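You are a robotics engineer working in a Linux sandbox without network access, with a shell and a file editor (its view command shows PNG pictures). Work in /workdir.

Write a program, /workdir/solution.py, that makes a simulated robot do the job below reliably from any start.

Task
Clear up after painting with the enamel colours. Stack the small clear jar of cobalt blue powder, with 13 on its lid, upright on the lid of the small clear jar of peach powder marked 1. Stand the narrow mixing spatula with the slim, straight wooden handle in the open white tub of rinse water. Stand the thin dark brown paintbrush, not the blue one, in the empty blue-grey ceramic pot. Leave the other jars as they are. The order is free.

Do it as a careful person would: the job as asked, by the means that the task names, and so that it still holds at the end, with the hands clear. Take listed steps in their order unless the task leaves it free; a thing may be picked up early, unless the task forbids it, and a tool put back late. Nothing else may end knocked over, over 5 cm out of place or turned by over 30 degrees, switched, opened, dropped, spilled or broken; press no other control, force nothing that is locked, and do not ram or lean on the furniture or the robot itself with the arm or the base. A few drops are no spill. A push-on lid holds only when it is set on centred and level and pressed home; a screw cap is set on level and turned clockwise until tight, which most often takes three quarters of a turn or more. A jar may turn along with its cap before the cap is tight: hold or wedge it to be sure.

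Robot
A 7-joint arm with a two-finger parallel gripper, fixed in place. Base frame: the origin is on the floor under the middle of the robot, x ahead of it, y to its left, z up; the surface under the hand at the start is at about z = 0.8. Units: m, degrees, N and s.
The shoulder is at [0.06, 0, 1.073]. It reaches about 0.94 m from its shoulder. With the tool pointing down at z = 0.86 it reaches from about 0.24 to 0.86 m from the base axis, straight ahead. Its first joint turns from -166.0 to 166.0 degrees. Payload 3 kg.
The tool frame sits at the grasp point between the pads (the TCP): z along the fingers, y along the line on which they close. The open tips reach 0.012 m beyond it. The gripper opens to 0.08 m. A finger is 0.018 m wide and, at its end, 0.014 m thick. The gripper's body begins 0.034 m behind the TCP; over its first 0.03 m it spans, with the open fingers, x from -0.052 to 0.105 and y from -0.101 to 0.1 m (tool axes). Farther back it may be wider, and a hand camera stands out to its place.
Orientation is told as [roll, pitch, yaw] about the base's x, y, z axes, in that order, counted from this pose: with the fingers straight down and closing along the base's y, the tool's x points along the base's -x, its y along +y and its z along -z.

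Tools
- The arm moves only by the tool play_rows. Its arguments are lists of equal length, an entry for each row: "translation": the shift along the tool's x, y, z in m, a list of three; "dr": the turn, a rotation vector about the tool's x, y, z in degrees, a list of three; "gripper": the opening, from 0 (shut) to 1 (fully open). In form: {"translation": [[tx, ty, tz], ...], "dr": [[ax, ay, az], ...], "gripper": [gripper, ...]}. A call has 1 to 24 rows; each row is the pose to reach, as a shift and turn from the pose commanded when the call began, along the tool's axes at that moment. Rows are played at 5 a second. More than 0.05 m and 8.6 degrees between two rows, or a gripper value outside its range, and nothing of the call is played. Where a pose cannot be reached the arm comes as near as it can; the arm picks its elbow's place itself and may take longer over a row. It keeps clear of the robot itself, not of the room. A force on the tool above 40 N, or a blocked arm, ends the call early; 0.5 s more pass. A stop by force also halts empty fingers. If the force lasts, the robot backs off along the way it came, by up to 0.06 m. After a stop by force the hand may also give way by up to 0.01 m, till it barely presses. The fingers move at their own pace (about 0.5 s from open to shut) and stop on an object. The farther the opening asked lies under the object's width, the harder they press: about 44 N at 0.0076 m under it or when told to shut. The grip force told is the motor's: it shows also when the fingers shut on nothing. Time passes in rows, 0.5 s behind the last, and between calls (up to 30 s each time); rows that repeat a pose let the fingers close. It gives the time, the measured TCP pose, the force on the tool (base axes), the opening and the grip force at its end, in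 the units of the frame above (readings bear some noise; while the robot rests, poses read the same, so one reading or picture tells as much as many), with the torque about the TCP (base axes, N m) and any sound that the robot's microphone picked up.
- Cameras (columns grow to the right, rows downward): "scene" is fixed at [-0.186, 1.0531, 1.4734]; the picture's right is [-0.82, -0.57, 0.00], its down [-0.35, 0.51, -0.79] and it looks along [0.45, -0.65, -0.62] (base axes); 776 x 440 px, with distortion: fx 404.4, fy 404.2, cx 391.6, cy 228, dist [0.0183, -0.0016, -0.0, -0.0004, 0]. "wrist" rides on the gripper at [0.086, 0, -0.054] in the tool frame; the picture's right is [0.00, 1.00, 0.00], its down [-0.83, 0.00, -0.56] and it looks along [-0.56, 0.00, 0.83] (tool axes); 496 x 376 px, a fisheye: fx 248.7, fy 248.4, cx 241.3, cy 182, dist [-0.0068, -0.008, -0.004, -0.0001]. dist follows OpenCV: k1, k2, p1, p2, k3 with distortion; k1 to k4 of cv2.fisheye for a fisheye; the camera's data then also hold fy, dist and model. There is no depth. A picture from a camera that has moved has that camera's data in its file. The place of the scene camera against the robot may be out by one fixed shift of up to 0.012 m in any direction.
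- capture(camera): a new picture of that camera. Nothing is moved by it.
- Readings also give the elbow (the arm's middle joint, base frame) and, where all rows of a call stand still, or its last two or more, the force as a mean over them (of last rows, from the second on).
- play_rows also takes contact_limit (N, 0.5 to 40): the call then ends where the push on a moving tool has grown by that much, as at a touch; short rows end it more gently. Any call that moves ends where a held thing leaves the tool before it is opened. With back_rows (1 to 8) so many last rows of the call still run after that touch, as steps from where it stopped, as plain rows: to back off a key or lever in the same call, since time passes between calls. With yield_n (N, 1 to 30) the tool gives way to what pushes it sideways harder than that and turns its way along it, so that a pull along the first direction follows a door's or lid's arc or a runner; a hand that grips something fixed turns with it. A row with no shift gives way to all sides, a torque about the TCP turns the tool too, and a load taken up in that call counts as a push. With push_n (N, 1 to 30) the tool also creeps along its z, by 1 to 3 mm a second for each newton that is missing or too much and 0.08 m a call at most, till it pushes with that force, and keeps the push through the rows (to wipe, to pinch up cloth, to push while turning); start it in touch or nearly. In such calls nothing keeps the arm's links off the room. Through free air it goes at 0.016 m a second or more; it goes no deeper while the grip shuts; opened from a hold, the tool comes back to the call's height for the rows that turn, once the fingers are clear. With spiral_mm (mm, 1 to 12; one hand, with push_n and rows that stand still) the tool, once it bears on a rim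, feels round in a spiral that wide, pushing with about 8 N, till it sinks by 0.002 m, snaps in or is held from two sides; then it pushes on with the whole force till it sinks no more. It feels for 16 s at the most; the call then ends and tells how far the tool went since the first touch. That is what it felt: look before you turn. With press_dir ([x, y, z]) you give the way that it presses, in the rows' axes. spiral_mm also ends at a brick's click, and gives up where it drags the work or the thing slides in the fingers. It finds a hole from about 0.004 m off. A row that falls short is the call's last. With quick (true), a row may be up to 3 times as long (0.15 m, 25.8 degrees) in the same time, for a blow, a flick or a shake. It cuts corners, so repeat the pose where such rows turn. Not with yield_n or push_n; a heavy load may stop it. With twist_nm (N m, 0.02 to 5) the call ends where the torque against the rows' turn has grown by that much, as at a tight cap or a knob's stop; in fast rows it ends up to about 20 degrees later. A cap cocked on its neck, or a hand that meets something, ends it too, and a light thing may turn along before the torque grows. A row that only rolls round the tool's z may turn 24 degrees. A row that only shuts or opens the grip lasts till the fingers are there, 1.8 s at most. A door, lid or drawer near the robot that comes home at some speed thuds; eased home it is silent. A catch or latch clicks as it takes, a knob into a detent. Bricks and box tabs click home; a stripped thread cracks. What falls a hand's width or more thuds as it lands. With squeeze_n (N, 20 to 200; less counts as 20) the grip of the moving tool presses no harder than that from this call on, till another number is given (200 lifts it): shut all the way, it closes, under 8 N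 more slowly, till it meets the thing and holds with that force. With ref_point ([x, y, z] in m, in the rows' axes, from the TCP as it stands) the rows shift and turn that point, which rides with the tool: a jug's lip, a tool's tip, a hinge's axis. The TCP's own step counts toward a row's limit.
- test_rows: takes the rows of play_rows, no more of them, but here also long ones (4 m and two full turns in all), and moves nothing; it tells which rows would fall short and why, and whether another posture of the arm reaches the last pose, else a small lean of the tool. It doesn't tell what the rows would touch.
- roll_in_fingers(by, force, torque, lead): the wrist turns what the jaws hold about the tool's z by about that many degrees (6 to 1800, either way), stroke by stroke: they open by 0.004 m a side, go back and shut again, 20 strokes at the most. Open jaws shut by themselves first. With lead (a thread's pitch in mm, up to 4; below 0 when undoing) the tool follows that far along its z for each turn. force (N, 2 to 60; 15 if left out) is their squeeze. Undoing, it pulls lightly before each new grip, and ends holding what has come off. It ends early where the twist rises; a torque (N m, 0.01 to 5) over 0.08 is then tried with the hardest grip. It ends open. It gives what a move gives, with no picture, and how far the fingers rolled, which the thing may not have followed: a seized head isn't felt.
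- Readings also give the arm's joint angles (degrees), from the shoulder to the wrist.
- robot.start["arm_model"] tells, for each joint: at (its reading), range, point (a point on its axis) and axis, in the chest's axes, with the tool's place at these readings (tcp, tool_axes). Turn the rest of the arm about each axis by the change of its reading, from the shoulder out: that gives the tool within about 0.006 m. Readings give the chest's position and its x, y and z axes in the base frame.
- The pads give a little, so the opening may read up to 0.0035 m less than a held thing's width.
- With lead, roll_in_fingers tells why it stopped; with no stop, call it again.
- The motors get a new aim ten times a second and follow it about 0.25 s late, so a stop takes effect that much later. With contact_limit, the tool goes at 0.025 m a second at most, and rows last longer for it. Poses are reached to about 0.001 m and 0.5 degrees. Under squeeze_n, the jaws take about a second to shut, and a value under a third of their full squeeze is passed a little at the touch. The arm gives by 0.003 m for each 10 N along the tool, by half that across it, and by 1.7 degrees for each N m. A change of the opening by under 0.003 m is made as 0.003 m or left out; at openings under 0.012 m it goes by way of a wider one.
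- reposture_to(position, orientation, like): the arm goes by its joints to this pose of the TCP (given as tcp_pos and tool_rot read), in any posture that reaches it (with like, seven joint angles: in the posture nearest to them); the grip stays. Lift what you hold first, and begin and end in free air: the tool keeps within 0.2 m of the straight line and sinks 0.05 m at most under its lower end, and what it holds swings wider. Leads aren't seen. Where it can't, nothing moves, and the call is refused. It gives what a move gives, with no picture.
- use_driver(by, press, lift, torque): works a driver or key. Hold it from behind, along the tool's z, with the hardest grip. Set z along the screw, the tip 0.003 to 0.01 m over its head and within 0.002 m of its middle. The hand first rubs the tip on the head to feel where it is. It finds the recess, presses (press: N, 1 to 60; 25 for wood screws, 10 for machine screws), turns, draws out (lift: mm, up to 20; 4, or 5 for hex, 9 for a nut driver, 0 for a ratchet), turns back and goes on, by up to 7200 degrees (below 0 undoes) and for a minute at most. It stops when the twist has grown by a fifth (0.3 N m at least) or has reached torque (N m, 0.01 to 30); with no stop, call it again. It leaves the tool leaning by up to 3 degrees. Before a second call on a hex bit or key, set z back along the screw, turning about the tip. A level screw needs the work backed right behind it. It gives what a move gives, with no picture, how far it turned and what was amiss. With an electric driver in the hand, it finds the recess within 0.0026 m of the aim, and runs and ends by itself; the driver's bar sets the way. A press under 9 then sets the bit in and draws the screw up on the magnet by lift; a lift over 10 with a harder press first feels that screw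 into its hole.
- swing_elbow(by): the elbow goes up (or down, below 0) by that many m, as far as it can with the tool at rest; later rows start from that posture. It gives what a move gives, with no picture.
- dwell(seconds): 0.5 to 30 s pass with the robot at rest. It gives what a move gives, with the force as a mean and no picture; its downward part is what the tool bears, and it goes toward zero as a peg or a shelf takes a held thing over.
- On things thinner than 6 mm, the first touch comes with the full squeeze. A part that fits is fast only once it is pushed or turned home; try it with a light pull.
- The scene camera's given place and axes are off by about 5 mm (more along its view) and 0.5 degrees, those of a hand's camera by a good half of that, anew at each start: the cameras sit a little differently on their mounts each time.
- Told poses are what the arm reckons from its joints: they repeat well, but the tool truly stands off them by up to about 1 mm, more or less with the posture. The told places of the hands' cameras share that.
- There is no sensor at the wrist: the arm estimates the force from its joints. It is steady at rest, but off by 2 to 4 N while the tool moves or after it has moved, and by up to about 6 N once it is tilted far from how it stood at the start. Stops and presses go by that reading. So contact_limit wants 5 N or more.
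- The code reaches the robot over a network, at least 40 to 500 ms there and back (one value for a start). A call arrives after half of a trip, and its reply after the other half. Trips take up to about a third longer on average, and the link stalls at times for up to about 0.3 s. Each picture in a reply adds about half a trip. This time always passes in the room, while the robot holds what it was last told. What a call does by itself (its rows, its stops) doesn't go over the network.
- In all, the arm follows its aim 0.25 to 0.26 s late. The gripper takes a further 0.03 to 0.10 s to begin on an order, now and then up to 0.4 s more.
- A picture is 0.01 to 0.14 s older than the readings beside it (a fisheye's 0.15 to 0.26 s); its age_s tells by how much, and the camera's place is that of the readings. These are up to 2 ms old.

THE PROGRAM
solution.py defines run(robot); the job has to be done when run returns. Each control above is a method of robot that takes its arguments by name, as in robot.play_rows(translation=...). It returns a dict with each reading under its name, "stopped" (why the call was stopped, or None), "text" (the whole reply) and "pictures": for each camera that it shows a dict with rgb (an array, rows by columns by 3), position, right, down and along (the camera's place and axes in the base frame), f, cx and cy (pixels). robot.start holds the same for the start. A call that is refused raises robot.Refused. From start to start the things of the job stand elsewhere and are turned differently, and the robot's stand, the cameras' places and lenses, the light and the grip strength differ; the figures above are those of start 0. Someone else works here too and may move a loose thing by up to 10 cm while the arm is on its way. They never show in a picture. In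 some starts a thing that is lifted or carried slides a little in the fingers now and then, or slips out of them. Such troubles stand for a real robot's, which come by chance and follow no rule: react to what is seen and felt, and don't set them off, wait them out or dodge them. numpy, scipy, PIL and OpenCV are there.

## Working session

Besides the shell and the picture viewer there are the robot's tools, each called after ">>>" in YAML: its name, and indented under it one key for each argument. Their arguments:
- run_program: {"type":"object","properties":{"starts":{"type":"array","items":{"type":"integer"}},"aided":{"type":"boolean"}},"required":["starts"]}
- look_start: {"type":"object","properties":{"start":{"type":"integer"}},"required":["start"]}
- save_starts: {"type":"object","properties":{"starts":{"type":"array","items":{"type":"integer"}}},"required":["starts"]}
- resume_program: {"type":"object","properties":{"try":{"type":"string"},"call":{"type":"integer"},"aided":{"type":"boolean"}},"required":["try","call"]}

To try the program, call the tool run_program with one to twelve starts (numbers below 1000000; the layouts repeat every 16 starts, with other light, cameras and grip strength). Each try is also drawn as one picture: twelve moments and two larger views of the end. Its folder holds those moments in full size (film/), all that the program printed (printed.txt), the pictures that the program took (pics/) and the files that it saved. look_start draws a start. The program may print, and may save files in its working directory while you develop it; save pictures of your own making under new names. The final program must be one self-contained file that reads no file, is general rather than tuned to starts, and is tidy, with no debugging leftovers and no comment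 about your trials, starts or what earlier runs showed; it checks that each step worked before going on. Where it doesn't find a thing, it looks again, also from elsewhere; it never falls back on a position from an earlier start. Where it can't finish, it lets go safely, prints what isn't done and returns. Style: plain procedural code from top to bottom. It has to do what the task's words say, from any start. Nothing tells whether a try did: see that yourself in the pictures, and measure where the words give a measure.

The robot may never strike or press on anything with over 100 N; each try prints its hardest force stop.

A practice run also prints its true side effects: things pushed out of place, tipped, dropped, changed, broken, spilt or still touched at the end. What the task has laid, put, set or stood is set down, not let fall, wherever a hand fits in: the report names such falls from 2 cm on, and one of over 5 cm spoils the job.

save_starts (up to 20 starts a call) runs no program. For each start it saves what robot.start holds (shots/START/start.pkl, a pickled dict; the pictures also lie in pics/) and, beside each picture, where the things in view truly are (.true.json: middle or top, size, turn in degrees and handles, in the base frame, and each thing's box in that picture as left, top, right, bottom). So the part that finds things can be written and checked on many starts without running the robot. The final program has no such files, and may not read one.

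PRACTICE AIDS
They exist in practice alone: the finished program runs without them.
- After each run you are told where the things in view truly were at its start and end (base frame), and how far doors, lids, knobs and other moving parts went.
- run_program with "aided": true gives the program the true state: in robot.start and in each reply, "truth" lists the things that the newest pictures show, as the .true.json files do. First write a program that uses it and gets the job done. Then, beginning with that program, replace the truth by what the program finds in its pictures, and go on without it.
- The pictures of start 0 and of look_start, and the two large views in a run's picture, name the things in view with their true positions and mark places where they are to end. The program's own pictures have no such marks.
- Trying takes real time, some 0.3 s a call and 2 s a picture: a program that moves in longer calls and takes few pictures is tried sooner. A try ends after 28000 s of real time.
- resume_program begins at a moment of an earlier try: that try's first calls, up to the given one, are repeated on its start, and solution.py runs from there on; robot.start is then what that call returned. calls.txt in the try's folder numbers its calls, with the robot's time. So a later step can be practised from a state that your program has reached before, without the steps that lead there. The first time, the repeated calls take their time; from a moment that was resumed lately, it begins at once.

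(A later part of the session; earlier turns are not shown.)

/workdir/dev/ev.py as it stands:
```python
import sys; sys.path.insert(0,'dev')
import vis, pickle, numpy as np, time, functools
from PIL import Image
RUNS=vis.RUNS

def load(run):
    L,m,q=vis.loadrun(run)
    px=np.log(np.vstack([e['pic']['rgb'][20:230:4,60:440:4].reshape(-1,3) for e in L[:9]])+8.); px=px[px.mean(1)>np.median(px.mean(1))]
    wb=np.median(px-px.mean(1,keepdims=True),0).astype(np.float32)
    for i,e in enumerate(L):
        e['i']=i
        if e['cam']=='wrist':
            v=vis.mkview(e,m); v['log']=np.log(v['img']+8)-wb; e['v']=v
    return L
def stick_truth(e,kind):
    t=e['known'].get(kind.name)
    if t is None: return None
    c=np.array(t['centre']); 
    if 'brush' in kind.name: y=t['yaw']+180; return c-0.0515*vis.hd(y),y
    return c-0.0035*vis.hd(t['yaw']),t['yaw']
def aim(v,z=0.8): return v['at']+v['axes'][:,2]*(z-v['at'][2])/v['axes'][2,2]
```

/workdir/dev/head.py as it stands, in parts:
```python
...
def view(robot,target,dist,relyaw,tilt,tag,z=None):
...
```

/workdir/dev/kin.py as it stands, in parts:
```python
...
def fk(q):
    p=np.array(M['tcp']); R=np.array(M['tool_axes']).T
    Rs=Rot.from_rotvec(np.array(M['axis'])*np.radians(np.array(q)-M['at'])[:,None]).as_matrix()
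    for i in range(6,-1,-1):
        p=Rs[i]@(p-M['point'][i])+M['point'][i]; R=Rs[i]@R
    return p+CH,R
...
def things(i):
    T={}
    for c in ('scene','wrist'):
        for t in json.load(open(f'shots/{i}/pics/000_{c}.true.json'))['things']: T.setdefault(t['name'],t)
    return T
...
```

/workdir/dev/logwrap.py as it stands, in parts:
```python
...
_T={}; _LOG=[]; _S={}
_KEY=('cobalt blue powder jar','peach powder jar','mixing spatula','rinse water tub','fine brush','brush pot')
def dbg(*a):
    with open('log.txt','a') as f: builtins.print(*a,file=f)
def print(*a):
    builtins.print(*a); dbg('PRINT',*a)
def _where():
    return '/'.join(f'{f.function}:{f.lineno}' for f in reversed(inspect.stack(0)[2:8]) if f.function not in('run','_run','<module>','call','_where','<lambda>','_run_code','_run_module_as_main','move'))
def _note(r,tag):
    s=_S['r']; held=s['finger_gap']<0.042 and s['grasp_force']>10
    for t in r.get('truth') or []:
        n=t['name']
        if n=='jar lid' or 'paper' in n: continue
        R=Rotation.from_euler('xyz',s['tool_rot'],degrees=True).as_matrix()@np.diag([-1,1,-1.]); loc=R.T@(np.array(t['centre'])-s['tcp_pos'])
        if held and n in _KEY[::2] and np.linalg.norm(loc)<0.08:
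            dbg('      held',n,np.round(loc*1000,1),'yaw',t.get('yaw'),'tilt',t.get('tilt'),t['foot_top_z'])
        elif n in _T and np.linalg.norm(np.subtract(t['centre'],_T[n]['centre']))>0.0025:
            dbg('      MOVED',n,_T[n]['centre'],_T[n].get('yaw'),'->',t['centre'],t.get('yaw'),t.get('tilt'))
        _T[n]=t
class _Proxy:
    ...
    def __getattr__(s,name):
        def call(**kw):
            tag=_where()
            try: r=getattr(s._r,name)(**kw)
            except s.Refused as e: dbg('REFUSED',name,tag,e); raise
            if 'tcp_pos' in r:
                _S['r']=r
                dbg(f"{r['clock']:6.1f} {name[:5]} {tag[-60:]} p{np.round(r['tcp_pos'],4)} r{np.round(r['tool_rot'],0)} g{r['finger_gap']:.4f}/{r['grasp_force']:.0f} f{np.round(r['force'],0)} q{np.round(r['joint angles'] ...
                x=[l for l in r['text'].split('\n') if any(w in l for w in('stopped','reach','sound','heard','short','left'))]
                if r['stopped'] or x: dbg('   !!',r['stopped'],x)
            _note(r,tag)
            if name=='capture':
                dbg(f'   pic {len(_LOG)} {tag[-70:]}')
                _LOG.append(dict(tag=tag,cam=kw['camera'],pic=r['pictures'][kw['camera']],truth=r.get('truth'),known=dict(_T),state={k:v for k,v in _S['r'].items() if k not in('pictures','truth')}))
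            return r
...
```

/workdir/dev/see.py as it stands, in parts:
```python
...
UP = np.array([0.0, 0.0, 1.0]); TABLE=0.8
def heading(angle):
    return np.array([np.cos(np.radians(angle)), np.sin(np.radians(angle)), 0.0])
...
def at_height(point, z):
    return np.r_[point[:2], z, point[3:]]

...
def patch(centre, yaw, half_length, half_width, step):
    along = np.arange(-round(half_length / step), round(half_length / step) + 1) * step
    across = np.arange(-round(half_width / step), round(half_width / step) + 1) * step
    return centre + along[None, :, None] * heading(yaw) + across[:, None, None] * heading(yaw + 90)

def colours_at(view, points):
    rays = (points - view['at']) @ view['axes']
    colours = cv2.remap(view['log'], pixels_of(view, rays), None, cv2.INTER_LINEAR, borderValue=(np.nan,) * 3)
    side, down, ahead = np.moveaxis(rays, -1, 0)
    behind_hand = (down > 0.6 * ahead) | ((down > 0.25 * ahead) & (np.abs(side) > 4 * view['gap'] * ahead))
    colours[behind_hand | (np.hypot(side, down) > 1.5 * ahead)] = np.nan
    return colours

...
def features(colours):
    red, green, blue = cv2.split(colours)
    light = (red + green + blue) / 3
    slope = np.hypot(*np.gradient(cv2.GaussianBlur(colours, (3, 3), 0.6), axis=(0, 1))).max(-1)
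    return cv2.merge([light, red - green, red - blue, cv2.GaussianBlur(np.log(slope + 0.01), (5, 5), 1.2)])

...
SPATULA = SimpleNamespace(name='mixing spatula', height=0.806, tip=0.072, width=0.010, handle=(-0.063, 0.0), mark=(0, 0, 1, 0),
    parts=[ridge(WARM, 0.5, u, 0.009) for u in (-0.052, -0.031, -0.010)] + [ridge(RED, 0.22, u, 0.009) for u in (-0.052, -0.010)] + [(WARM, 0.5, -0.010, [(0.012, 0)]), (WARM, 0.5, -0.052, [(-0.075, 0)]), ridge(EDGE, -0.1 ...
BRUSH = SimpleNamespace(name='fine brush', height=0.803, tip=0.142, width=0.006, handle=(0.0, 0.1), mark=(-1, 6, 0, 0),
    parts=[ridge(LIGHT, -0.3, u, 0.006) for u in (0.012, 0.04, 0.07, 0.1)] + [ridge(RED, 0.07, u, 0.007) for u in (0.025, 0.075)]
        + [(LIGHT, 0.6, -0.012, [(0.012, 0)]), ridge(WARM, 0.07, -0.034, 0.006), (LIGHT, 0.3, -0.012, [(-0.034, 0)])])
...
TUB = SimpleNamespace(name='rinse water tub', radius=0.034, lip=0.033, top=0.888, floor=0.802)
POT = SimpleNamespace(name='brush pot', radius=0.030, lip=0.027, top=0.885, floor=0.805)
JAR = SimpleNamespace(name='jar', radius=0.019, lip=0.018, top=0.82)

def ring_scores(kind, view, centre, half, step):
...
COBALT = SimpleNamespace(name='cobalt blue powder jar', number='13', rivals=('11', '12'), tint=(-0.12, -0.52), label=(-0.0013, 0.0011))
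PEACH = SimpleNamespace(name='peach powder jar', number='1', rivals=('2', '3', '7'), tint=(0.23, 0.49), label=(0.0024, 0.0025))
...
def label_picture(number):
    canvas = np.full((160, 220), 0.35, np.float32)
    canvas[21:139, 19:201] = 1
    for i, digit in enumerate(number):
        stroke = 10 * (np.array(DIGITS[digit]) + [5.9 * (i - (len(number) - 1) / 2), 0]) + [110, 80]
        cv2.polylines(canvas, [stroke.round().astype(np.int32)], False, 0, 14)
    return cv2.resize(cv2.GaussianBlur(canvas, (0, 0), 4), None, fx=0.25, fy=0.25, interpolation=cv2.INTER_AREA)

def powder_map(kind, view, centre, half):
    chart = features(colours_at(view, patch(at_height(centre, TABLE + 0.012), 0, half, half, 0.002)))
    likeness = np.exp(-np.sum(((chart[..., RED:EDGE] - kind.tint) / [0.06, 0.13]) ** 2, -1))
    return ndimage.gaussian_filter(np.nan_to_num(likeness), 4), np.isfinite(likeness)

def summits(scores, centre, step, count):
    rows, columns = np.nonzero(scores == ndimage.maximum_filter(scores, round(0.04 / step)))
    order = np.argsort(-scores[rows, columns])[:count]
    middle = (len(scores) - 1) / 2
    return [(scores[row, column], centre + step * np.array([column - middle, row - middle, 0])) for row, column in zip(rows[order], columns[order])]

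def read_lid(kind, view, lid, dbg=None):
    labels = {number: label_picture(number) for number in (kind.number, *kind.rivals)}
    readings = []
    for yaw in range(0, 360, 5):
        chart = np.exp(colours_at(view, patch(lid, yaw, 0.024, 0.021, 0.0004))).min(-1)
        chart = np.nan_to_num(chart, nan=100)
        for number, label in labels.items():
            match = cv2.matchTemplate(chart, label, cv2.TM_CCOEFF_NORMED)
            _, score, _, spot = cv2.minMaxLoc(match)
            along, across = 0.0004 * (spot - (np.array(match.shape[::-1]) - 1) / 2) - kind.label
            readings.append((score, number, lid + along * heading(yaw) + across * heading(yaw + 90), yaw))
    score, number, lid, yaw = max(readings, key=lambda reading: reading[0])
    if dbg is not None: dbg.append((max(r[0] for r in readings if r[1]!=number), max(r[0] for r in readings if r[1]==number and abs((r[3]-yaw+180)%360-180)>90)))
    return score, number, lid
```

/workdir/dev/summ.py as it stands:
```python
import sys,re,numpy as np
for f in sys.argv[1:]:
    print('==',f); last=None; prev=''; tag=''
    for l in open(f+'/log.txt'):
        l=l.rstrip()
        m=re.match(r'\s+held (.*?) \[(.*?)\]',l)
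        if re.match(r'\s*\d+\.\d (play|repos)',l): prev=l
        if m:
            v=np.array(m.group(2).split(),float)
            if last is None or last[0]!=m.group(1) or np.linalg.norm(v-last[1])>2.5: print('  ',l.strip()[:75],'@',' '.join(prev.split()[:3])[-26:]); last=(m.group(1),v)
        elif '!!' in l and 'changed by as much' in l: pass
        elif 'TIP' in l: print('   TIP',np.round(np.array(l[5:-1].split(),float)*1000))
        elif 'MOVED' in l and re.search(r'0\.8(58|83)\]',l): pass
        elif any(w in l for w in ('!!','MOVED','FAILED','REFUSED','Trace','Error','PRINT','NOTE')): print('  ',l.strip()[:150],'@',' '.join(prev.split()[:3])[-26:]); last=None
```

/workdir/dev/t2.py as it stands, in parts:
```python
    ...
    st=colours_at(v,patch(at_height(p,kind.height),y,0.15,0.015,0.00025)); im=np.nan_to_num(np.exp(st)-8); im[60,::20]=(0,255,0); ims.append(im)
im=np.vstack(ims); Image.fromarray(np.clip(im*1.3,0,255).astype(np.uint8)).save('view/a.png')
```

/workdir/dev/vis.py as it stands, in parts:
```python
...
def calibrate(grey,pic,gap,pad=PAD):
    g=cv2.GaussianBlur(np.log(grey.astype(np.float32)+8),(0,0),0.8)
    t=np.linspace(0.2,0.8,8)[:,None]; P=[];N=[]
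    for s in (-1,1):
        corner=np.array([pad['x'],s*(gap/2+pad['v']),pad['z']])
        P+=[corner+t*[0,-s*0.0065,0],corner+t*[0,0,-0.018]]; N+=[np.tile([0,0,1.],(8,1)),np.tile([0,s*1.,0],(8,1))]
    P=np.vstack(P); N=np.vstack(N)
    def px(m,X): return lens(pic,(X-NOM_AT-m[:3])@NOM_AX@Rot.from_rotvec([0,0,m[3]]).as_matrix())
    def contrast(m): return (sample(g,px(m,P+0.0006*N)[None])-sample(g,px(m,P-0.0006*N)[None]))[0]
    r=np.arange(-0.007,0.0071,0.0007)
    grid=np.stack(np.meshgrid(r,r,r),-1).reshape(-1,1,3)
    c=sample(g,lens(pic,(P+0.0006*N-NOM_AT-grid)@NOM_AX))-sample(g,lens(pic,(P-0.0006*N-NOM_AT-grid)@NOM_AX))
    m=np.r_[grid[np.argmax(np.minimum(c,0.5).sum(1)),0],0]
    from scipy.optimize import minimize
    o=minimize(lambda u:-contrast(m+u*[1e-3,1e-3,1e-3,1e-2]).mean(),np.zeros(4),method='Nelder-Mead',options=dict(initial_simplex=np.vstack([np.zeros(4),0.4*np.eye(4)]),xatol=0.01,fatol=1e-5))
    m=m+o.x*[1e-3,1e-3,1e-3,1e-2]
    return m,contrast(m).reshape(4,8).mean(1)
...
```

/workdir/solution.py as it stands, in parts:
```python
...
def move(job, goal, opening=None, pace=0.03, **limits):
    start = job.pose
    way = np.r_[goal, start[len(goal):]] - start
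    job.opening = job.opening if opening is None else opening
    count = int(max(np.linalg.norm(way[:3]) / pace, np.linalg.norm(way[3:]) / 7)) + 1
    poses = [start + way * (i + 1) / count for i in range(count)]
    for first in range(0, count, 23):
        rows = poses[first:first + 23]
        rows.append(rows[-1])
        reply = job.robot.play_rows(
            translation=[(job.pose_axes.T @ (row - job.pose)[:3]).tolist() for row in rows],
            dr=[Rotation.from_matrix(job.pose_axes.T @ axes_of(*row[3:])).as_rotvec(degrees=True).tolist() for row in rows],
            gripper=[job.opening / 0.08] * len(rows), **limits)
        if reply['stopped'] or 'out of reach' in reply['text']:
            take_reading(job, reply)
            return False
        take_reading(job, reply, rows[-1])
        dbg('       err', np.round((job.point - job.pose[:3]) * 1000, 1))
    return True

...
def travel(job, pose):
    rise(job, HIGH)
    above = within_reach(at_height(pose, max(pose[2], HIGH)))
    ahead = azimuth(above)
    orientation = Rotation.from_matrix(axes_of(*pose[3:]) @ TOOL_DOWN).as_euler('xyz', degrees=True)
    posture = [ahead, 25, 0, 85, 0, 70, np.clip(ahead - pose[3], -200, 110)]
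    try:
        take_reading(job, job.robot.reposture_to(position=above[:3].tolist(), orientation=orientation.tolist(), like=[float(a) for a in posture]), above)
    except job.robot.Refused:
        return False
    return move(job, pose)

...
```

```bash
cd /workdir && python3 - <<'E'
s=open('dev/see.py').read()
i=s.index('def read_lid')
s=s[:i]+'''def read_lid(kind, view, lid, dbg=None):
    label = label_picture(kind.number)
    fits = []
    for yaw in range(0, 360, 4):
        chart = np.nan_to_num(np.exp(colours_at(view, patch(lid, yaw, 0.024, 0.021, 0.0004))).min(-1), nan=100)
        chart = np.minimum(chart, np.percentile(chart, 92))
        match = cv2.matchTemplate(chart, label, cv2.TM_CCOEFF_NORMED)
        _, score, _, (column, row) = cv2.minMaxLoc(match)
        along, across = 0.0004 * ([column, row] - (np.array(match.shape[::-1]) - 1) / 2) - kind.label
        fits.append((score, lid + along * heading(yaw) + across * heading(yaw + 90), chart[row + 8:row + 32, column + 8:column + 47]))
    score, lid, digits = max(fits, key=lambda fit: fit[0])
    own, *others = [cv2.matchTemplate(digits, label_picture(number)[10:30, 10:45], cv2.TM_CCOEFF_NORMED).max() for number in (kind.number, *kind.rivals)]
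    dbg.append((own, own - max(others)))
    return score, lid
'''
s=s.replace("JAR = SimpleNamespace(name='jar', radius=0.019, lip=0.018,","JAR = SimpleNamespace(name='jar', radius=0.019, lip=0.016,")
open('dev/see.py','w').write(s)
E
cat > dev/t6.py <<'E'
from ev import *
from see import *
import collections
np.set_printoptions(precision=2,suppress=True,linewidth=200)
R=collections.defaultdict(list); C0=np.array([0.35,0.3,0])
for run in RUNS:
    L=load(run); K=[e for e in L if e['tag']=='13'][-1]['known']; o=run[9:]+' '
    G=[ring_scores(JAR,e['v'],C0,0.7,0.002) for e in L[:9]]; G=ndimage.maximum_filter(sum(m[0] for m in G)/(sum(m[1] for m in G)+0.5),7)
    for kind,tags in ((COBALT,('jars far','13','13 hover','13 low','stack')),(PEACH,('jars far','1','13 hover','13 lifted'))):
        c=at_height(np.array(K[kind.name]['centre']),0.82)
        M=[powder_map(kind,e['v'],C0,0.7) for e in L[:9]]
        S=np.minimum(sum(m[0] for m in M)/(sum(m[1] for m in M)+0.5),0.25)*G**2
        o+=' '.join(f'{s:.3f}@{np.linalg.norm((q-c)[:2])*1000:.0f}' for s,q in summits(S,C0,0.002,3))+' | '
        for tag in tags:
            for i,e in enumerate([e for e in L if e['tag']==tag]):
                cc=at_height(np.array(e['known'][kind.name]['centre']),0.84) if tag=='stack' else c
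                cand=summits(powder_map(kind,e['v'],cc,0.12)[0],cc,0.002,3); v=e['v']
                res=[]
                for s0,q0 in cand[:1]:
                    q0=at_height(q0,0.812)
                    for z in (0.82,0.84):
                        q=q0+(v['at']-q0)*(z-0.82)/(v['at'][2]-0.812); d=[]
                        s,q=read_lid(kind,v,at_height(q,z),d); res.append((s,q,d[0],s0))
                res.sort(key=lambda r:-r[0]); s,q,d,s0=res[0]
                if d[1]<0 or np.linalg.norm(q-cc)>0.003: print('BAD',run,tag,i,kind.number,s,d,(q-cc)*1000,s0); continue
                a=K[kind.name]['yaw']+(22 if kind is COBALT else -3)
                R[kind.number,tag,i].append([s0,s,d[0],d[1],s-res[1][0],(q-cc)@heading(a)*1000,(q-cc)@heading(a+90)*1000])
        for n,t in K.items():
            if 'powder jar' in n and n!=kind.name:
                cc=at_height(np.array(t['centre']),0.82); e=min([e for e in L if e['tag'] in ('1','13','jars far')],key=lambda e:np.linalg.norm((e['v']['at']-cc)[:2])); d=[]
                s,q=read_lid(kind,e['v'],cc,d)
                if np.linalg.norm(q-c)>0.01: R[kind.number,n[:8],'x'].append([s,*d[0]])
    print(o,flush=True)
for k,v in R.items():
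    v=np.array(v); print(k,len(v),*((v.mean(0),v.min(0)[:5],v.std(0)[5:]) if k[2]!='x' else (v.max(0),)))
E
time timeout 570 python3 dev/t6.py
```

```text
BAD 007_start32 13 low 0 13 0.7844099402427673 (np.float32(0.92535084), np.float32(0.03961605)) [ 1.17 -2.81  0.  ] 0.29298188774998346
32 0.019@7 0.008@397 0.005@172 | 0.050@9 0.017@203 0.016@90 | 
38 0.024@5 0.014@402 0.003@169 | 0.101@9 0.023@200 0.019@563 | 
42 0.020@6 0.008@392 0.005@172 | 0.067@8 0.067@9 0.067@6 | 
33 0.071@6 0.007@398 0.004@169 | 0.087@9 0.087@7 0.087@8 | 
34 0.042@2 0.010@393 0.003@168 | 0.083@5 0.028@550 0.028@553 | 
35 0.052@6 0.005@166 0.004@396 | 0.087@6 0.087@5 0.087@5 | 
36 0.033@8 0.014@396 0.004@170 | 0.090@11 0.090@7 0.090@9 | 
37 0.038@6 0.008@397 0.006@169 | 0.072@6 0.072@8 0.072@10 | 
39 0.028@6 0.008@396 0.005@168 | 0.092@7 0.045@198 0.013@89 | 
40 0.024@8 0.008@391 0.004@175 | 0.073@10 0.073@8 0.073@9 | 
41 0.057@5 0.057@6 0.057@4 | 0.093@10 0.093@4 0.093@11 | 
43 0.024@9 0.008@392 0.006@172 | 0.077@11 0.077@10 0.077@13 | 
44 0.041@6 0.008@401 0.004@170 | 0.091@3 0.091@5 0.091@5 | 
45 0.045@8 0.006@394 0.003@171 | 0.075@8 0.075@6 0.075@11 | 
46 0.042@8 0.009@396 0.006@173 | 0.093@9 0.093@5 0.093@6 | 
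('13', 'jars far', 0) 15 [ 0.33  0.84  0.92  0.04  0.06 -0.04 -0.39] [0.3  0.81 0.89 0.02 0.03] [0.87 0.78]
('13', 'jars far', 1) 15 [ 0.34  0.87  0.92  0.03  0.08  0.66 -0.05] [0.31 0.85 0.9  0.01 0.05] [0.62 0.67]
('13', '13', 0) 15 [ 0.36  0.91  0.92  0.04  0.14 -0.05 -0.3 ] [0.33 0.89 0.9  0.02 0.11] [0.67 0.64]
('13', '13', 1) 15 [0.38 0.91 0.92 0.04 0.15 0.45 0.  ] [0.37 0.9  0.9  0.03 0.11] [0.65 0.62]
('13', '13 hover', 0) 15 [ 0.31  0.73  0.93  0.03  0.16  0.53 -0.27] [0.27 0.68 0.91 0.02 0.12] [0.78 0.74]
('13', 'stack', 0) 15 [ 0.42  0.92  0.92  0.04  0.24  0.16 -0.53] [0.39 0.9  0.88 0.02 0.18] [0.64 0.56]
('13', 'stack', 1) 15 [ 0.42  0.89  0.91  0.04  0.22  0.69 -0.33] [0.39 0.88 0.88 0.03 0.17] [0.59 0.51]
('13', 'yellow p', 'x') 15 [ 0.64  0.25 -0.01]
('13', 'orange p', 'x') 13 [ 0.65  0.37 -0.09]
('13', 'red powd', 'x') 10 [ 0.56  0.29 -0.04]
('13', 'grey pow', 'x') 15 [0.82 0.85 0.03]
('13', 'tan powd', 'x') 15 [0.6  0.59 0.03]
('13', 'black po', 'x') 15 [0.83 0.9  0.05]
('13', 'pink pow', 'x') 15 [0.3 0.  0. ]
('13', 'olive gr', 'x') 14 [ 0.68  0.25 -0.09]
('13', 'leaf gre', 'x') 15 [ 0.63  0.24 -0.07]
('13', 'teal pow', 'x') 5 [0.83 0.86 0.03]
('13', 'peach po', 'x') 15 [ 0.7   0.44 -0.04]
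('13', 'maroon p', 'x') 10 [0.61 0.47 0.01]
('13', 'purple p', 'x') 15 [0.88 0.82 0.06]
('13', 'plum pow', 'x') 15 [0.83 0.87 0.04]
('1', 'jars far', 0) 15 [ 0.42  0.95  0.96  0.09  0.05  0.2  -0.62] [0.4  0.94 0.93 0.06 0.02] [0.57 0.71]
('1', 'jars far', 1) 15 [0.33 0.95 0.95 0.08 0.05 0.66 0.12] [0.31 0.94 0.93 0.07 0.02] [0.45 0.56]
('1', '1', 0) 15 [ 0.43  0.96  0.96  0.08  0.08  0.21 -0.63] [0.41 0.94 0.94 0.06 0.05] [0.43 0.63]
('1', '1', 1) 15 [ 0.4   0.96  0.96  0.09  0.09  0.49 -0.1 ] [0.38 0.95 0.94 0.07 0.06] [0.45 0.48]
('1', '13 hover', 0) 15 [ 0.29  0.95  0.97  0.09  0.13  0.38 -0.06] [0.28 0.93 0.96 0.07 0.09] [0.57 0.61]
('1', '13 lifted', 0) 15 [ 0.24  0.9   0.95  0.09  0.44  0.42 -0.18] [0.21 0.87 0.94 0.08 0.38] [0.75 0.43]
('1', 'cobalt b', 'x') 15 [0.76 0.53 0.04]
('1', 'yellow p', 'x') 15 [ 0.88  0.77 -0.13]
('1', 'orange p', 'x') 13 [0.86 0.91 0.05]
('1', 'red powd', 'x') 10 [0.76 0.79 0.06]
('1', 'grey pow', 'x') 15 [0.67 0.77 0.06]
('1', 'tan powd', 'x') 15 [0.82 0.79 0.03]
('1', 'black po', 'x') 15 [0.66 0.44 0.03]
('1', 'pink pow', 'x') 15 [0.35 0.   0.  ]
('1', 'olive gr', 'x') 14 [ 0.88  0.82 -0.01]
('1', 'leaf gre', 'x') 15 [0.86 0.8  0.02]
('1', 'teal pow', 'x') 5 [0.74 0.58 0.04]
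('1', 'maroon p', 'x') 10 [0.79 0.87 0.08]
('1', 'purple p', 'x') 15 [0.71 0.42 0.01]
('1', 'plum pow', 'x') 15 [ 0.68  0.59 -0.01]
('13', '13 low', 0) 14 [ 0.31  0.77  0.92  0.04  0.32  0.33 -0.67] [0.25 0.71 0.9  0.01 0.2 ] [0.8  0.69]
('13', 'white po', 'x') 6 [0.78 0.9  0.03]
('13', 'violet b', 'x') 2 [ 0.73  0.9  -0.02]
('1', 'white po', 'x') 6 [0.68 0.57 0.07]
('1', 'violet b', 'x') 2 [ 0.66 -0.07  0.01]
('13', 'brown po', 'x') 2 [0.83 0.82 0.02]
('1', 'brown po', 'x') 2 [ 0.67  0.   -0.  ]
real	2m50.770s
user	2m51.248s
sys	0m0.892s
```

```bash
cd /workdir && cat > dev/t4.py <<'E'
from ev import *
from see import *
ims=[]
for run in RUNS:
    L=load(run)
    for kind in (SPATULA,BRUSH):
        es=[e for e in L if e['tag']==kind.name+' hover']
        k=[i for i,e in enumerate(L) if e['tag']==kind.name+' around'][0]
        e=[e for e in es if e['i']<k][-1]; p,y=stick_truth(e,kind)
        if kind is BRUSH and run not in RUNS[:6:2]: continue
        c=p+(-0.03 if kind is SPATULA else 0.02)*heading(y)
        st=colours_at(e['v'],patch(at_height(c,0.804),y,0.06,0.04,0.0005)); im=np.nan_to_num(np.exp(st)-8)
        f=features(colours_at(e['v'],patch(at_height(c,0.804),y,0.06,0.04,0.001)))
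        col=colours_at(e['v'],patch(at_height(c,0.804),y,0.06,0.04,0.001))
        sl=np.hypot(*np.gradient(cv2.GaussianBlur(col,(3,3),0.6),axis=(0,1))).max(-1)
        g=cv2.resize(np.nan_to_num(sl),im.shape[1::-1],interpolation=cv2.INTER_NEAREST)
        ims.append(np.hstack([im*1.2,np.dstack([g*2000]*3)]))
while len(ims)%3: ims.append(ims[0]*0)
im=np.vstack([np.hstack(ims[i:i+3]) for i in range(0,len(ims),3)]); Image.fromarray(np.clip(im,0,255).astype(np.uint8)).save('view/a.png')
E
python3 dev/t4.py
```

```text
(no output)
```

View /workdir/view/a.png

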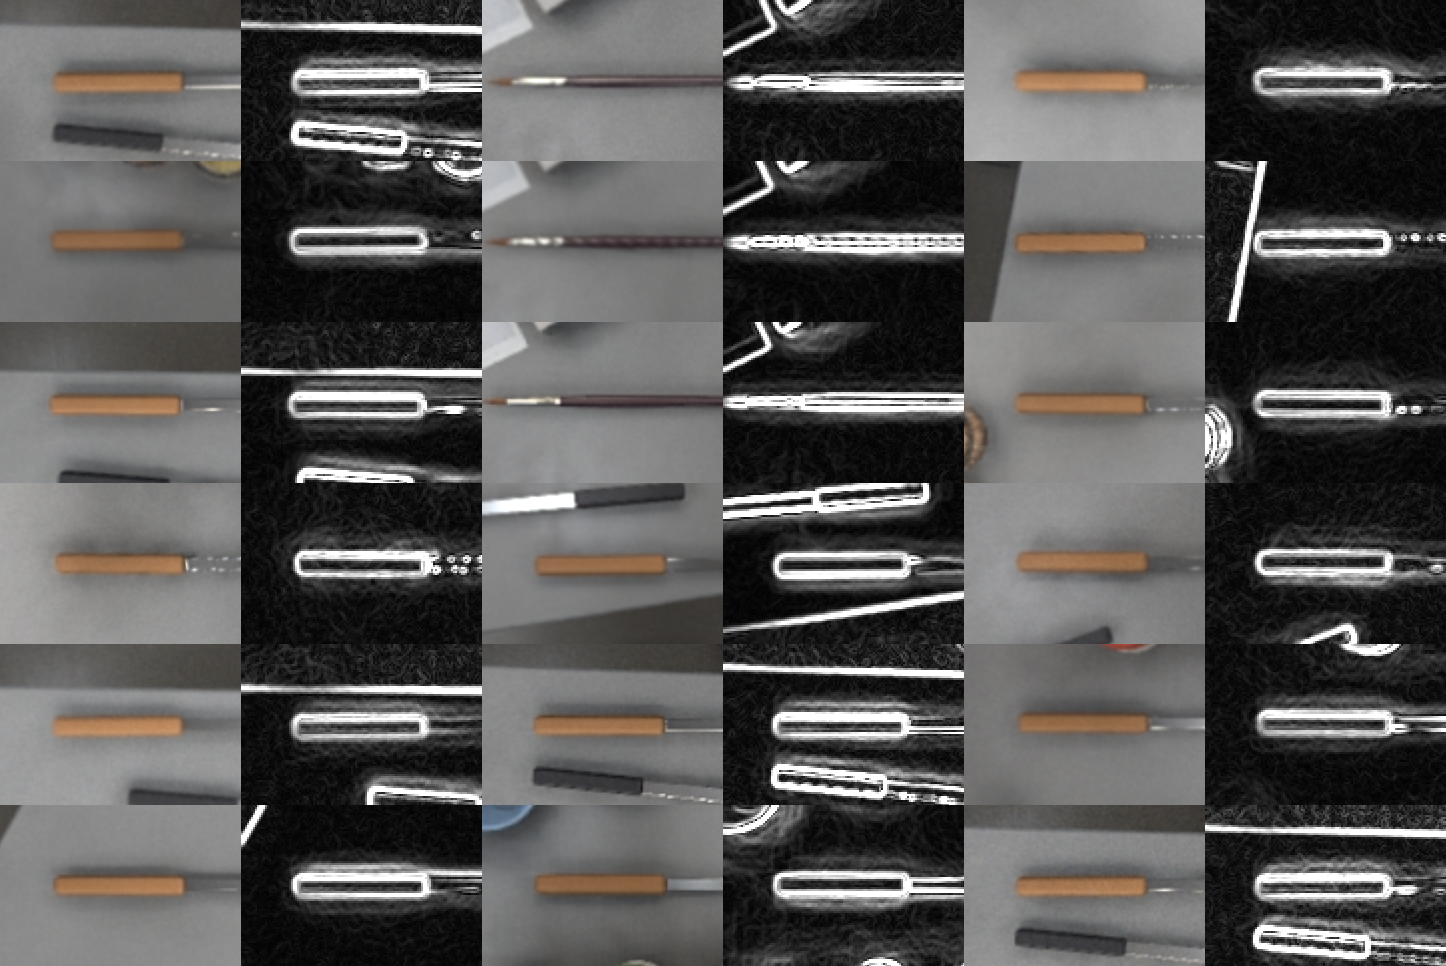

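```bash
cd /workdir && ls shots shots/0 shots/0/pics; python3 - <<'E'
import pickle,glob,json,numpy as np
for r in sorted(glob.glob('runs/00[78]_*')):
    L=pickle.load(open(r+'/log.pkl','rb'))
    K=dict(L[-1]['known']); K0=L[12]['known']
    o=r[-2:]+' '
    for n,t in K.items():
        if 'foot_top_z' in t and t['foot_top_z'][1]>0.85 and n not in('mixing spatula','fine brush','rinse water tub','brush pot'):
            o+=f"{n[:18]} {t['foot_top_z'][1]} "+','.join(f"{np.linalg.norm(np.subtract(t['centre'],K0[m]['centre'])[:2]):.2f}" for m in ('rinse water tub','brush pot','mixing spatula','fine brush'))+' | '
    o+='tub-pot %.2f'%np.linalg.norm(np.subtract(K0['brush pot']['centre'],K0['rinse water tub']['centre']))
    o+=' pot-1 %.2f'%np.linalg.norm(np.subtract(K0['brush pot']['centre'],K['peach powder jar']['centre']))
    print(o)
E
```

```text
shots:
0
1
10
11
12
13
14
15
2
3
4
5
6
7
8
9

shots/0:
pics
start.pkl

shots/0/pics:
000_scene.json
000_scene.png
000_scene.true.json
000_wrist.json
000_wrist.png
000_wrist.true.json
32 distilled water bo 0.937 0.56,0.85,0.69,0.99 | distilled water bo 0.935 0.56,0.85,0.69,0.99 | tub-pot 0.40 pot-1 0.09
38 distilled water bo 0.937 0.54,0.97,0.84,0.99 | tub-pot 0.54 pot-1 0.22
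42 distilled water bo 0.937 0.54,0.90,0.75,0.99 | distilled water bo 0.935 0.54,0.90,0.75,0.99 | tub-pot 0.46 pot-1 0.12
33 tub-pot 0.64 pot-1 0.27
34 distilled water bo 0.937 0.62,0.98,0.76,0.99 | distilled water bo 0.935 0.62,0.98,0.76,0.99 | tub-pot 0.63 pot-1 0.20
35 tub-pot 0.65 pot-1 0.23
36 distilled water bo 0.937 0.59,0.97,0.88,0.99 | distilled water bo 0.935 0.59,0.97,0.88,0.99 | tub-pot 0.60 pot-1 0.20
37 tub-pot 0.67 pot-1 0.29
39 tub-pot 0.50 pot-1 0.17
40 distilled water bo 0.937 0.56,1.00,0.69,0.99 | distilled water bo 0.935 0.56,1.00,0.69,0.99 | tub-pot 0.53 pot-1 0.21
41 distilled water bo 0.937 0.59,1.00,0.69,0.99 | distilled water bo 0.935 0.59,1.00,0.69,0.99 | tub-pot 0.64 pot-1 0.23
43 distilled water bo 0.937 0.56,0.91,0.53,0.99 | distilled water bo 0.935 0.56,0.91,0.53,0.99 | tub-pot 0.48 pot-1 0.16
44 distilled water bo 0.937 0.53,0.98,0.81,0.99 | distilled water bo 0.935 0.53,0.98,0.81,0.99 | tub-pot 0.54 pot-1 0.20
45 distilled water bo 0.937 0.58,0.86,0.50,0.99 | distilled water bo 0.935 0.58,0.86,0.50,0.99 | tub-pot 0.56 pot-1 0.18
46 distilled water bo 0.937 0.58,0.97,0.69,0.99 | distilled water bo 0.935 0.58,0.97,0.69,0.99 | tub-pot 0.59 pot-1 0.18
```

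```bash
cd /workdir && cat >> dev/see.py <<'E'

def standing_evidence(kind, view, top):
    poses = np.array([[top + (kind.holder.lip - kind.width / 2) * heading(side), UP + lean * heading(side + swerve)]
                      for side in range(0, 360, 4) for lean in (0.15, 0.3, 0.45, 0.6, 0.75) for swerve in range(-60, 61, 15)])
    line = poses[:, :1] + np.linspace(-0.008, 0.02, 8)[:, None] * poses[:, 1:]
    flank = np.cross(line - view['at'], poses[:, 1:])
    flank *= 1.2 * kind.width / np.linalg.norm(flank, axis=-1, keepdims=True)
    middle, left, right = [features(colours_at(view, line + side * flank)) @ kind.mark for side in (0, 1, -1)]
    return np.nan_to_num(np.percentile(middle - np.maximum(left, right), 25, axis=1))
SPATULA.holder=TUB; BRUSH.holder=POT
E
cat > dev/t7.py <<'E'
from ev import *
from see import *
for run in RUNS:
    L=load(run); o=run[9:]
    for kind in (SPATULA,BRUSH):
        top=at_height(np.array(L[10]['known'][kind.holder.name]['centre']),kind.holder.top)
        for tag in (kind.name+' done',kind.holder.name):
            es=[e for e in L if e['tag']==tag][:2]
            if es: o+=' %.2f'%np.min([standing_evidence(kind,e['v'],top) for e in es],0).max()
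        o+=' |'
    print(o)
E
time python3 dev/t7.py
```

```text
32 -0.00 | 2.30 -0.01 |
38 0.60 0.01 | 2.30 0.01 |
42 0.61 -0.01 | 2.25 0.16 |
33 0.60 0.00 | 2.59 0.10 |
34 0.53 0.00 | 2.35 -0.03 |
35 0.58 -0.00 | 2.35 0.12 |
36 0.58 0.00 | 2.43 0.08 |
37 0.59 0.01 | 2.43 0.05 |
39 0.56 -0.00 | 2.32 0.19 |
40 0.58 -0.01 | 2.25 0.15 |
41 0.00 | 2.51 0.03 |
43 0.58 0.00 | 2.27 0.09 |
44 0.60 -0.01 | 2.53 0.08 |
45 0.56 0.01 | 2.52 0.02 |
46 0.56 0.01 | 2.12 -0.04 |
real	0m9.486s
user	0m8.989s
sys	0m0.708s
```

```bash
cd /workdir && cat > dev/main.py <<'E'
"""Clears up after painting: the spatula into the rinse tub, jar 13 onto jar 1, the fine brush into its pot.

Everything is found with the wrist camera. Its fisheye pictures are resampled onto level planes at the heights of the
things, where these show in their true size. A pose of the hand is [x, y, z, yaw, tilt]. The place of a holder is the
middle of its rim, that of a jar the middle of its lid, that of a stick (spatula or brush) its middle followed by the
end that is to go down. Lengths are in metres and angles in degrees.
"""
import itertools
from types import SimpleNamespace

import cv2
import numpy as np
from scipy import ndimage, optimize, signal
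from scipy.spatial.transform import Rotation

# The robot and the table.
UP = np.array([0.0, 0.0, 1.0])
TOOL_DOWN = np.diag([-1.0, 1.0, -1.0])
SHOULDER = np.array([0.06, 0.0, 1.073])
TABLE = 0.8
CRUISE = 0.94
HIGH = 1.05
OPEN = 0.08
FINGER = 0.014
CAMERA_AT = np.array([0.086, 0.0, -0.0543])
CAMERA_AXES = np.array([[0, 1, 0], [-0.8268, 0, -0.5625], [-0.5625, 0, 0.8268]]).T
HAND_BOXES = [((-0.010, 0.010), (-0.045, 0.045), (-0.034, -0.010)),
              ((-0.020, 0.020), (-0.101, 0.101), (-0.050, -0.034)),
              ((-0.026, 0.026), (-0.103, 0.103), (-0.080, -0.050)),
              ((-0.031, 0.031), (-0.103, 0.103), (-0.125, -0.080)),
              ((-0.052, -0.028), (-0.018, 0.018), (-0.080, -0.042)),
              ((0.074, 0.110), (-0.014, 0.014), (-0.083, -0.047))]
HAND = np.vstack([list(itertools.product(*[np.linspace(low, high, int((high - low) / 0.015) + 2) for low, high in box]))
                  for box in HAND_BOXES])

# The things. Colours are logarithms: RED is red less green, WARM is red less blue, a tint is (RED, WARM).
LIGHT, RED, WARM, EDGE = range(4)
TUB = SimpleNamespace(name='rinse water tub', sort='holder', radius=0.034, lip=0.033, top=0.888, floor=0.802,
                      tint=(0.0, 0.0))
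POT = SimpleNamespace(name='brush pot', sort='holder', radius=0.030, lip=0.027, top=0.885, floor=0.805,
                      tint=(-0.12, -0.2))

JAR_RADIUS = 0.019
JAR_LIP = 0.016
JAR_HEIGHT = 0.02
POWDER = 0.012
COBALT = SimpleNamespace(name='cobalt blue powder jar', sort='jar', number='13', rivals=('11', '12'),
                         tint=(-0.12, -0.52), label=(-0.0011, 0.0009))
PEACH = SimpleNamespace(name='peach powder jar', sort='jar', number='1', rivals=('2', '3', '7'),
                        tint=(0.23, 0.49), label=(0.0027, 0.0022))
DIGITS = {'1': [(-1.4, 1.0), (0.5, 1.9), (0.5, -1.9)],
          '2': [(-1.3, 1.3), (-0.5, 2.0), (0.8, 2.0), (1.3, 1.0), (-1.3, -2.0), (1.4, -2.0)],
          '3': [(-1.3, 1.5), (0, 2.1), (1.3, 1.3), (0, 0.1), (1.5, -1.0), (0, -2.1), (-1.4, -1.4)],
          '7': [(-1.4, 2.0), (1.4, 2.0), (-0.4, -2.0)]}

# A stick is measured from its joint, where the handle meets the metal, towards the end that goes down. Each of its
# parts is (feature, contrast, place along the stick, places (along, across) that it stands out against). Its mark
# weighs the features into one that shows the handle, and its grips are measured back from the lower end.
SPATULA = SimpleNamespace(
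    name='mixing spatula', sort='stick', holder=TUB, length=0.135, width=0.010, height=0.806, tip=0.072,
    handle=(-0.063, 0.0), mark=(0, 0, 1, 0), grips=(0.108, 0.116, 0.101, 0.124), least_score=0.62,
    parts=[(WARM, 0.5, along, [(along, 0.009), (along, -0.009)]) for along in (-0.052, -0.031, -0.010)]
    + [(RED, 0.22, along, [(along, 0.009), (along, -0.009)]) for along in (-0.052, -0.010)]
    + [(WARM, 0.5, -0.010, [(0.012, 0)]), (WARM, 0.5, -0.052, [(-0.075, 0)]),
       (EDGE, -0.15, -0.031, [(-0.031, 0.0045), (-0.031, -0.0045)])])
BRUSH = SimpleNamespace(
    name='fine brush', sort='stick', holder=POT, length=0.182, width=0.006, height=0.803, tip=0.142,
    handle=(0.0, 0.1), mark=(-0.25, 1.5, 0, 0), grips=(0.126, 0.136, 0.116, 0.146, 0.106), least_score=0.5,
    parts=[(LIGHT, -0.3, along, [(along, 0.006), (along, -0.006)]) for along in (0.012, 0.04, 0.07, 0.1)]
    + [(RED, 0.07, along, [(along, 0.007), (along, -0.007)]) for along in (0.025, 0.075)]
    + [(LIGHT, 0.6, -0.012, [(0.012, 0)]), (LIGHT, 0.3, -0.012, [(-0.034, 0)]),
       (WARM, 0.07, -0.034, [(-0.034, 0.006), (-0.034, -0.006)])])

VIEW_DISTANCE = {'holder': 0.2, 'jar': 0.14, 'stick': 0.24}
AGREEMENT = {'holder': 0.006, 'jar': 0.003, 'stick': 0.015}


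# ---------------------------------------------------------------- geometry

def heading(angle):
    return np.array([np.cos(np.radians(angle)), np.sin(np.radians(angle)), 0.0])


def bearing(vector):
    return np.degrees(np.arctan2(vector[1], vector[0]))


def azimuth(point):
    return bearing(point[:3] - SHOULDER)


def apart(one, other):
    """The level distance between two points, places or poses."""
    return np.linalg.norm(one[:2] - other[:2])


def at_height(point, z):
    return np.r_[point[:2], z, point[3:]]


def axes_of(yaw, tilt):
    return Rotation.from_euler('ZY', [yaw, tilt], degrees=True).as_matrix() @ TOOL_DOWN


def make_pose(point, yaw, tilt):
    """A pose with its yaw wrapped into the range of the wrist."""
    ahead = azimuth(point)
    return np.r_[point, ahead + (yaw - ahead + 135) % 360 - 135, tilt]


def reachable(pose):
    along = axes_of(*pose[3:])[:, 2]
    flange = pose[:3] - 0.207 * along - SHOULDER
    return np.hypot(flange @ along, np.linalg.norm(np.cross(flange, along)) - 0.088) < 0.70


def within_reach(pose):
    while not reachable(pose):
        pose = pose - np.r_[0.01 * heading(azimuth(pose)), 0, 0]
    return pose


def clearance(job, pose):
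    """The room between the hand and the things that stand tall."""
    points = pose[:3] + HAND @ axes_of(*pose[3:]).T
    room = 0.05
    for top, radius in job.tall.values():
        beside = np.linalg.norm(points[:, :2] - top[:2], axis=1) - radius
        room = min(room, np.maximum(beside, points[:, 2] - top[2]).min())
    return room


def clearance_on_way(job, pose):
    return min(clearance(job, step) for step in np.linspace(job.pose, pose, 20))


# ---------------------------------------------------------------- pictures

def pixels_of(picture, rays):
    spread = np.hypot(rays[..., 0], rays[..., 1]) + 1e-9
    angle = np.arctan2(spread, rays[..., 2])
    scale = angle * np.polyval([*picture['dist'][::-1], 1], angle ** 2) / spread
    pixels = rays[..., :2] * scale[..., None] * [picture['f'], picture['fy']] + [picture['cx'], picture['cy']]
    return pixels.astype(np.float32)


def camera_mount(shots):
    """Finds how the camera really sits on the hand, from the outlines of the finger pads in its pictures."""
    grey = np.log(np.median([shot['rgb'].mean(2) for shot in shots], 0) + 8).astype(np.float32)
    grey = cv2.GaussianBlur(grey, (0, 0), 0.8)
    outline, outward = [], []
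    for side, share in itertools.product((-1, 1), np.linspace(0.2, 0.8, 8)):
        corner = np.array([0.0075, side * (shots[0]['gap'] / 2 + 0.0103), 0.0109])
        outline += [corner - [0, side * share * 0.0065, 0], corner - [0, 0, share * 0.018]]
        outward += [(0, 0, 0.0006), (0, side * 0.0006, 0)]
    probes = np.array([np.add(outline, outward), np.subtract(outline, outward)])

    def mount(change):
        return CAMERA_AT + change[:3] / 1000, CAMERA_AXES @ Rotation.from_rotvec(UP * change[3] / 100).as_matrix()

    def misfit(change, cap):
        at, axes = mount(change)
        outside, inside = cv2.remap(grey, pixels_of(shots[0], (probes - at) @ axes), None, cv2.INTER_LINEAR)
        return -np.minimum(outside - inside, cap).mean()

    shifts = itertools.product(np.arange(-7, 7.1, 0.7), repeat=3)
    coarse = min((np.r_[shift, 0] for shift in shifts), key=lambda change: misfit(change, 0.5))
    simplex = coarse + np.vstack([np.zeros(4), 0.4 * np.eye(4)])
    return mount(optimize.minimize(misfit, coarse, (np.inf,), 'Nelder-Mead', options={'initial_simplex': simplex}).x)


def colour_cast(shots):
    """The tint of the light, taken from the brighter half of what is seen, most of which is grey table."""
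    colours = np.log(np.vstack([shot['rgb'][20:230:4, 60:440:4].reshape(-1, 3) for shot in shots]) + 8.0)
    light = colours.mean(1)
    return np.median((colours - light[:, None])[light > np.median(light)], 0)


def view_of(job, shot):
    at, axes = job.mount
    return dict(shot, at=shot['tool_at'] + shot['tool_axes'] @ at, axes=shot['tool_axes'] @ axes,
                log=(np.log(shot['rgb'] + 8.0) - job.cast).astype(np.float32))


def patch(centre, yaw, half_length, half_width, step):
    """A level grid of points; its columns run along the yaw."""
    along = np.arange(-round(half_length / step), round(half_length / step) + 1) * step
    across = np.arange(-round(half_width / step), round(half_width / step) + 1) * step
    return centre[:3] + along[None, :, None] * heading(yaw) + across[:, None, None] * heading(yaw + 90)


def colours_at(view, points):
    """The colours of a grid of points; NaN where they are out of the picture or behind the hand."""
    rays = (points - view['at']) @ view['axes']
    colours = cv2.remap(view['log'], pixels_of(view, rays), None, cv2.INTER_LINEAR, borderValue=(np.nan,) * 3)
    side, down, ahead = np.moveaxis(rays, -1, 0)
    behind_hand = (down > 0.6 * ahead) | ((down > 0.25 * ahead) & (np.abs(side) > 4 * view['gap'] * ahead))
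    colours[behind_hand | (np.hypot(side, down) > 1.5 * ahead)] = np.nan
    return colours


def slopes(colours):
    return np.hypot(*np.gradient(cv2.GaussianBlur(colours, (3, 3), 0.6), axis=(0, 1))).max(-1)


def features(colours):
    red, green, blue = cv2.split(colours)
    edge = cv2.GaussianBlur(np.log(slopes(colours) + 0.01), (5, 5), 1.2)
    return cv2.merge([(red + green + blue) / 3, red - green, red - blue, edge])


def summits(scores, centre, step, count):
    """The highest points of a square map, as (score, point), each well away from the others."""
    scores = scores.copy()
    found = []
    for _ in range(count):
        _, score, _, spot = cv2.minMaxLoc(scores)
        found.append((score, centre[:3] + step * np.r_[np.subtract(spot, (len(scores) - 1) / 2), 0]))
        cv2.circle(scores, spot, round(0.03 / step), -1, cv2.FILLED)
    return found


def blend(maps):
    """The mean of several (scores, share seen) maps of one area."""
    scores, seen = np.sum(maps, 0)
    return scores / (seen + 0.5)


# ---------------------------------------------------------------- finding holders and jars

def ring_map(view, centre, radius, half, step):
    """For each point round the centre: how well edges follow a ring about it, and how much of that ring is seen."""
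    reach = int(radius / step) + 4
    colours = colours_at(view, patch(centre, 0, half + reach * step, half + reach * step, step))
    across, along = np.gradient(cv2.GaussianBlur(colours, (5, 5), 0.8), axis=(0, 1))
    edges = ((along + 1j * across) ** 2).sum(-1)
    seen = np.isfinite(edges)
    edges = np.where(seen, edges, 0)
    edges /= cv2.blur(np.abs(edges), (3, 3)) + 0.002
    spokes = step * (np.arange(-reach, reach + 1) + 1j * np.arange(-reach, reach + 1)[:, None])
    ring = np.exp(-((np.abs(spokes) - radius) / (0.001 + step / 2)) ** 2)
    ring /= ring.sum()
    return (signal.fftconvolve(edges, ring * np.exp(-2j * np.angle(spokes)), 'valid').real,
            signal.fftconvolve(seen, ring, 'valid'))


def spot_holder(kind, views):
    centre = at_height(SHOULDER, kind.top)
    scores = blend([ring_map(view, centre, kind.lip, 0.95, 0.002) for view in views])
    return [point for score, point in summits(scores, centre, 0.002, 3) if score > 0.4]


def find_holder(kind, view, guess):
    centre = at_height(guess, kind.top)
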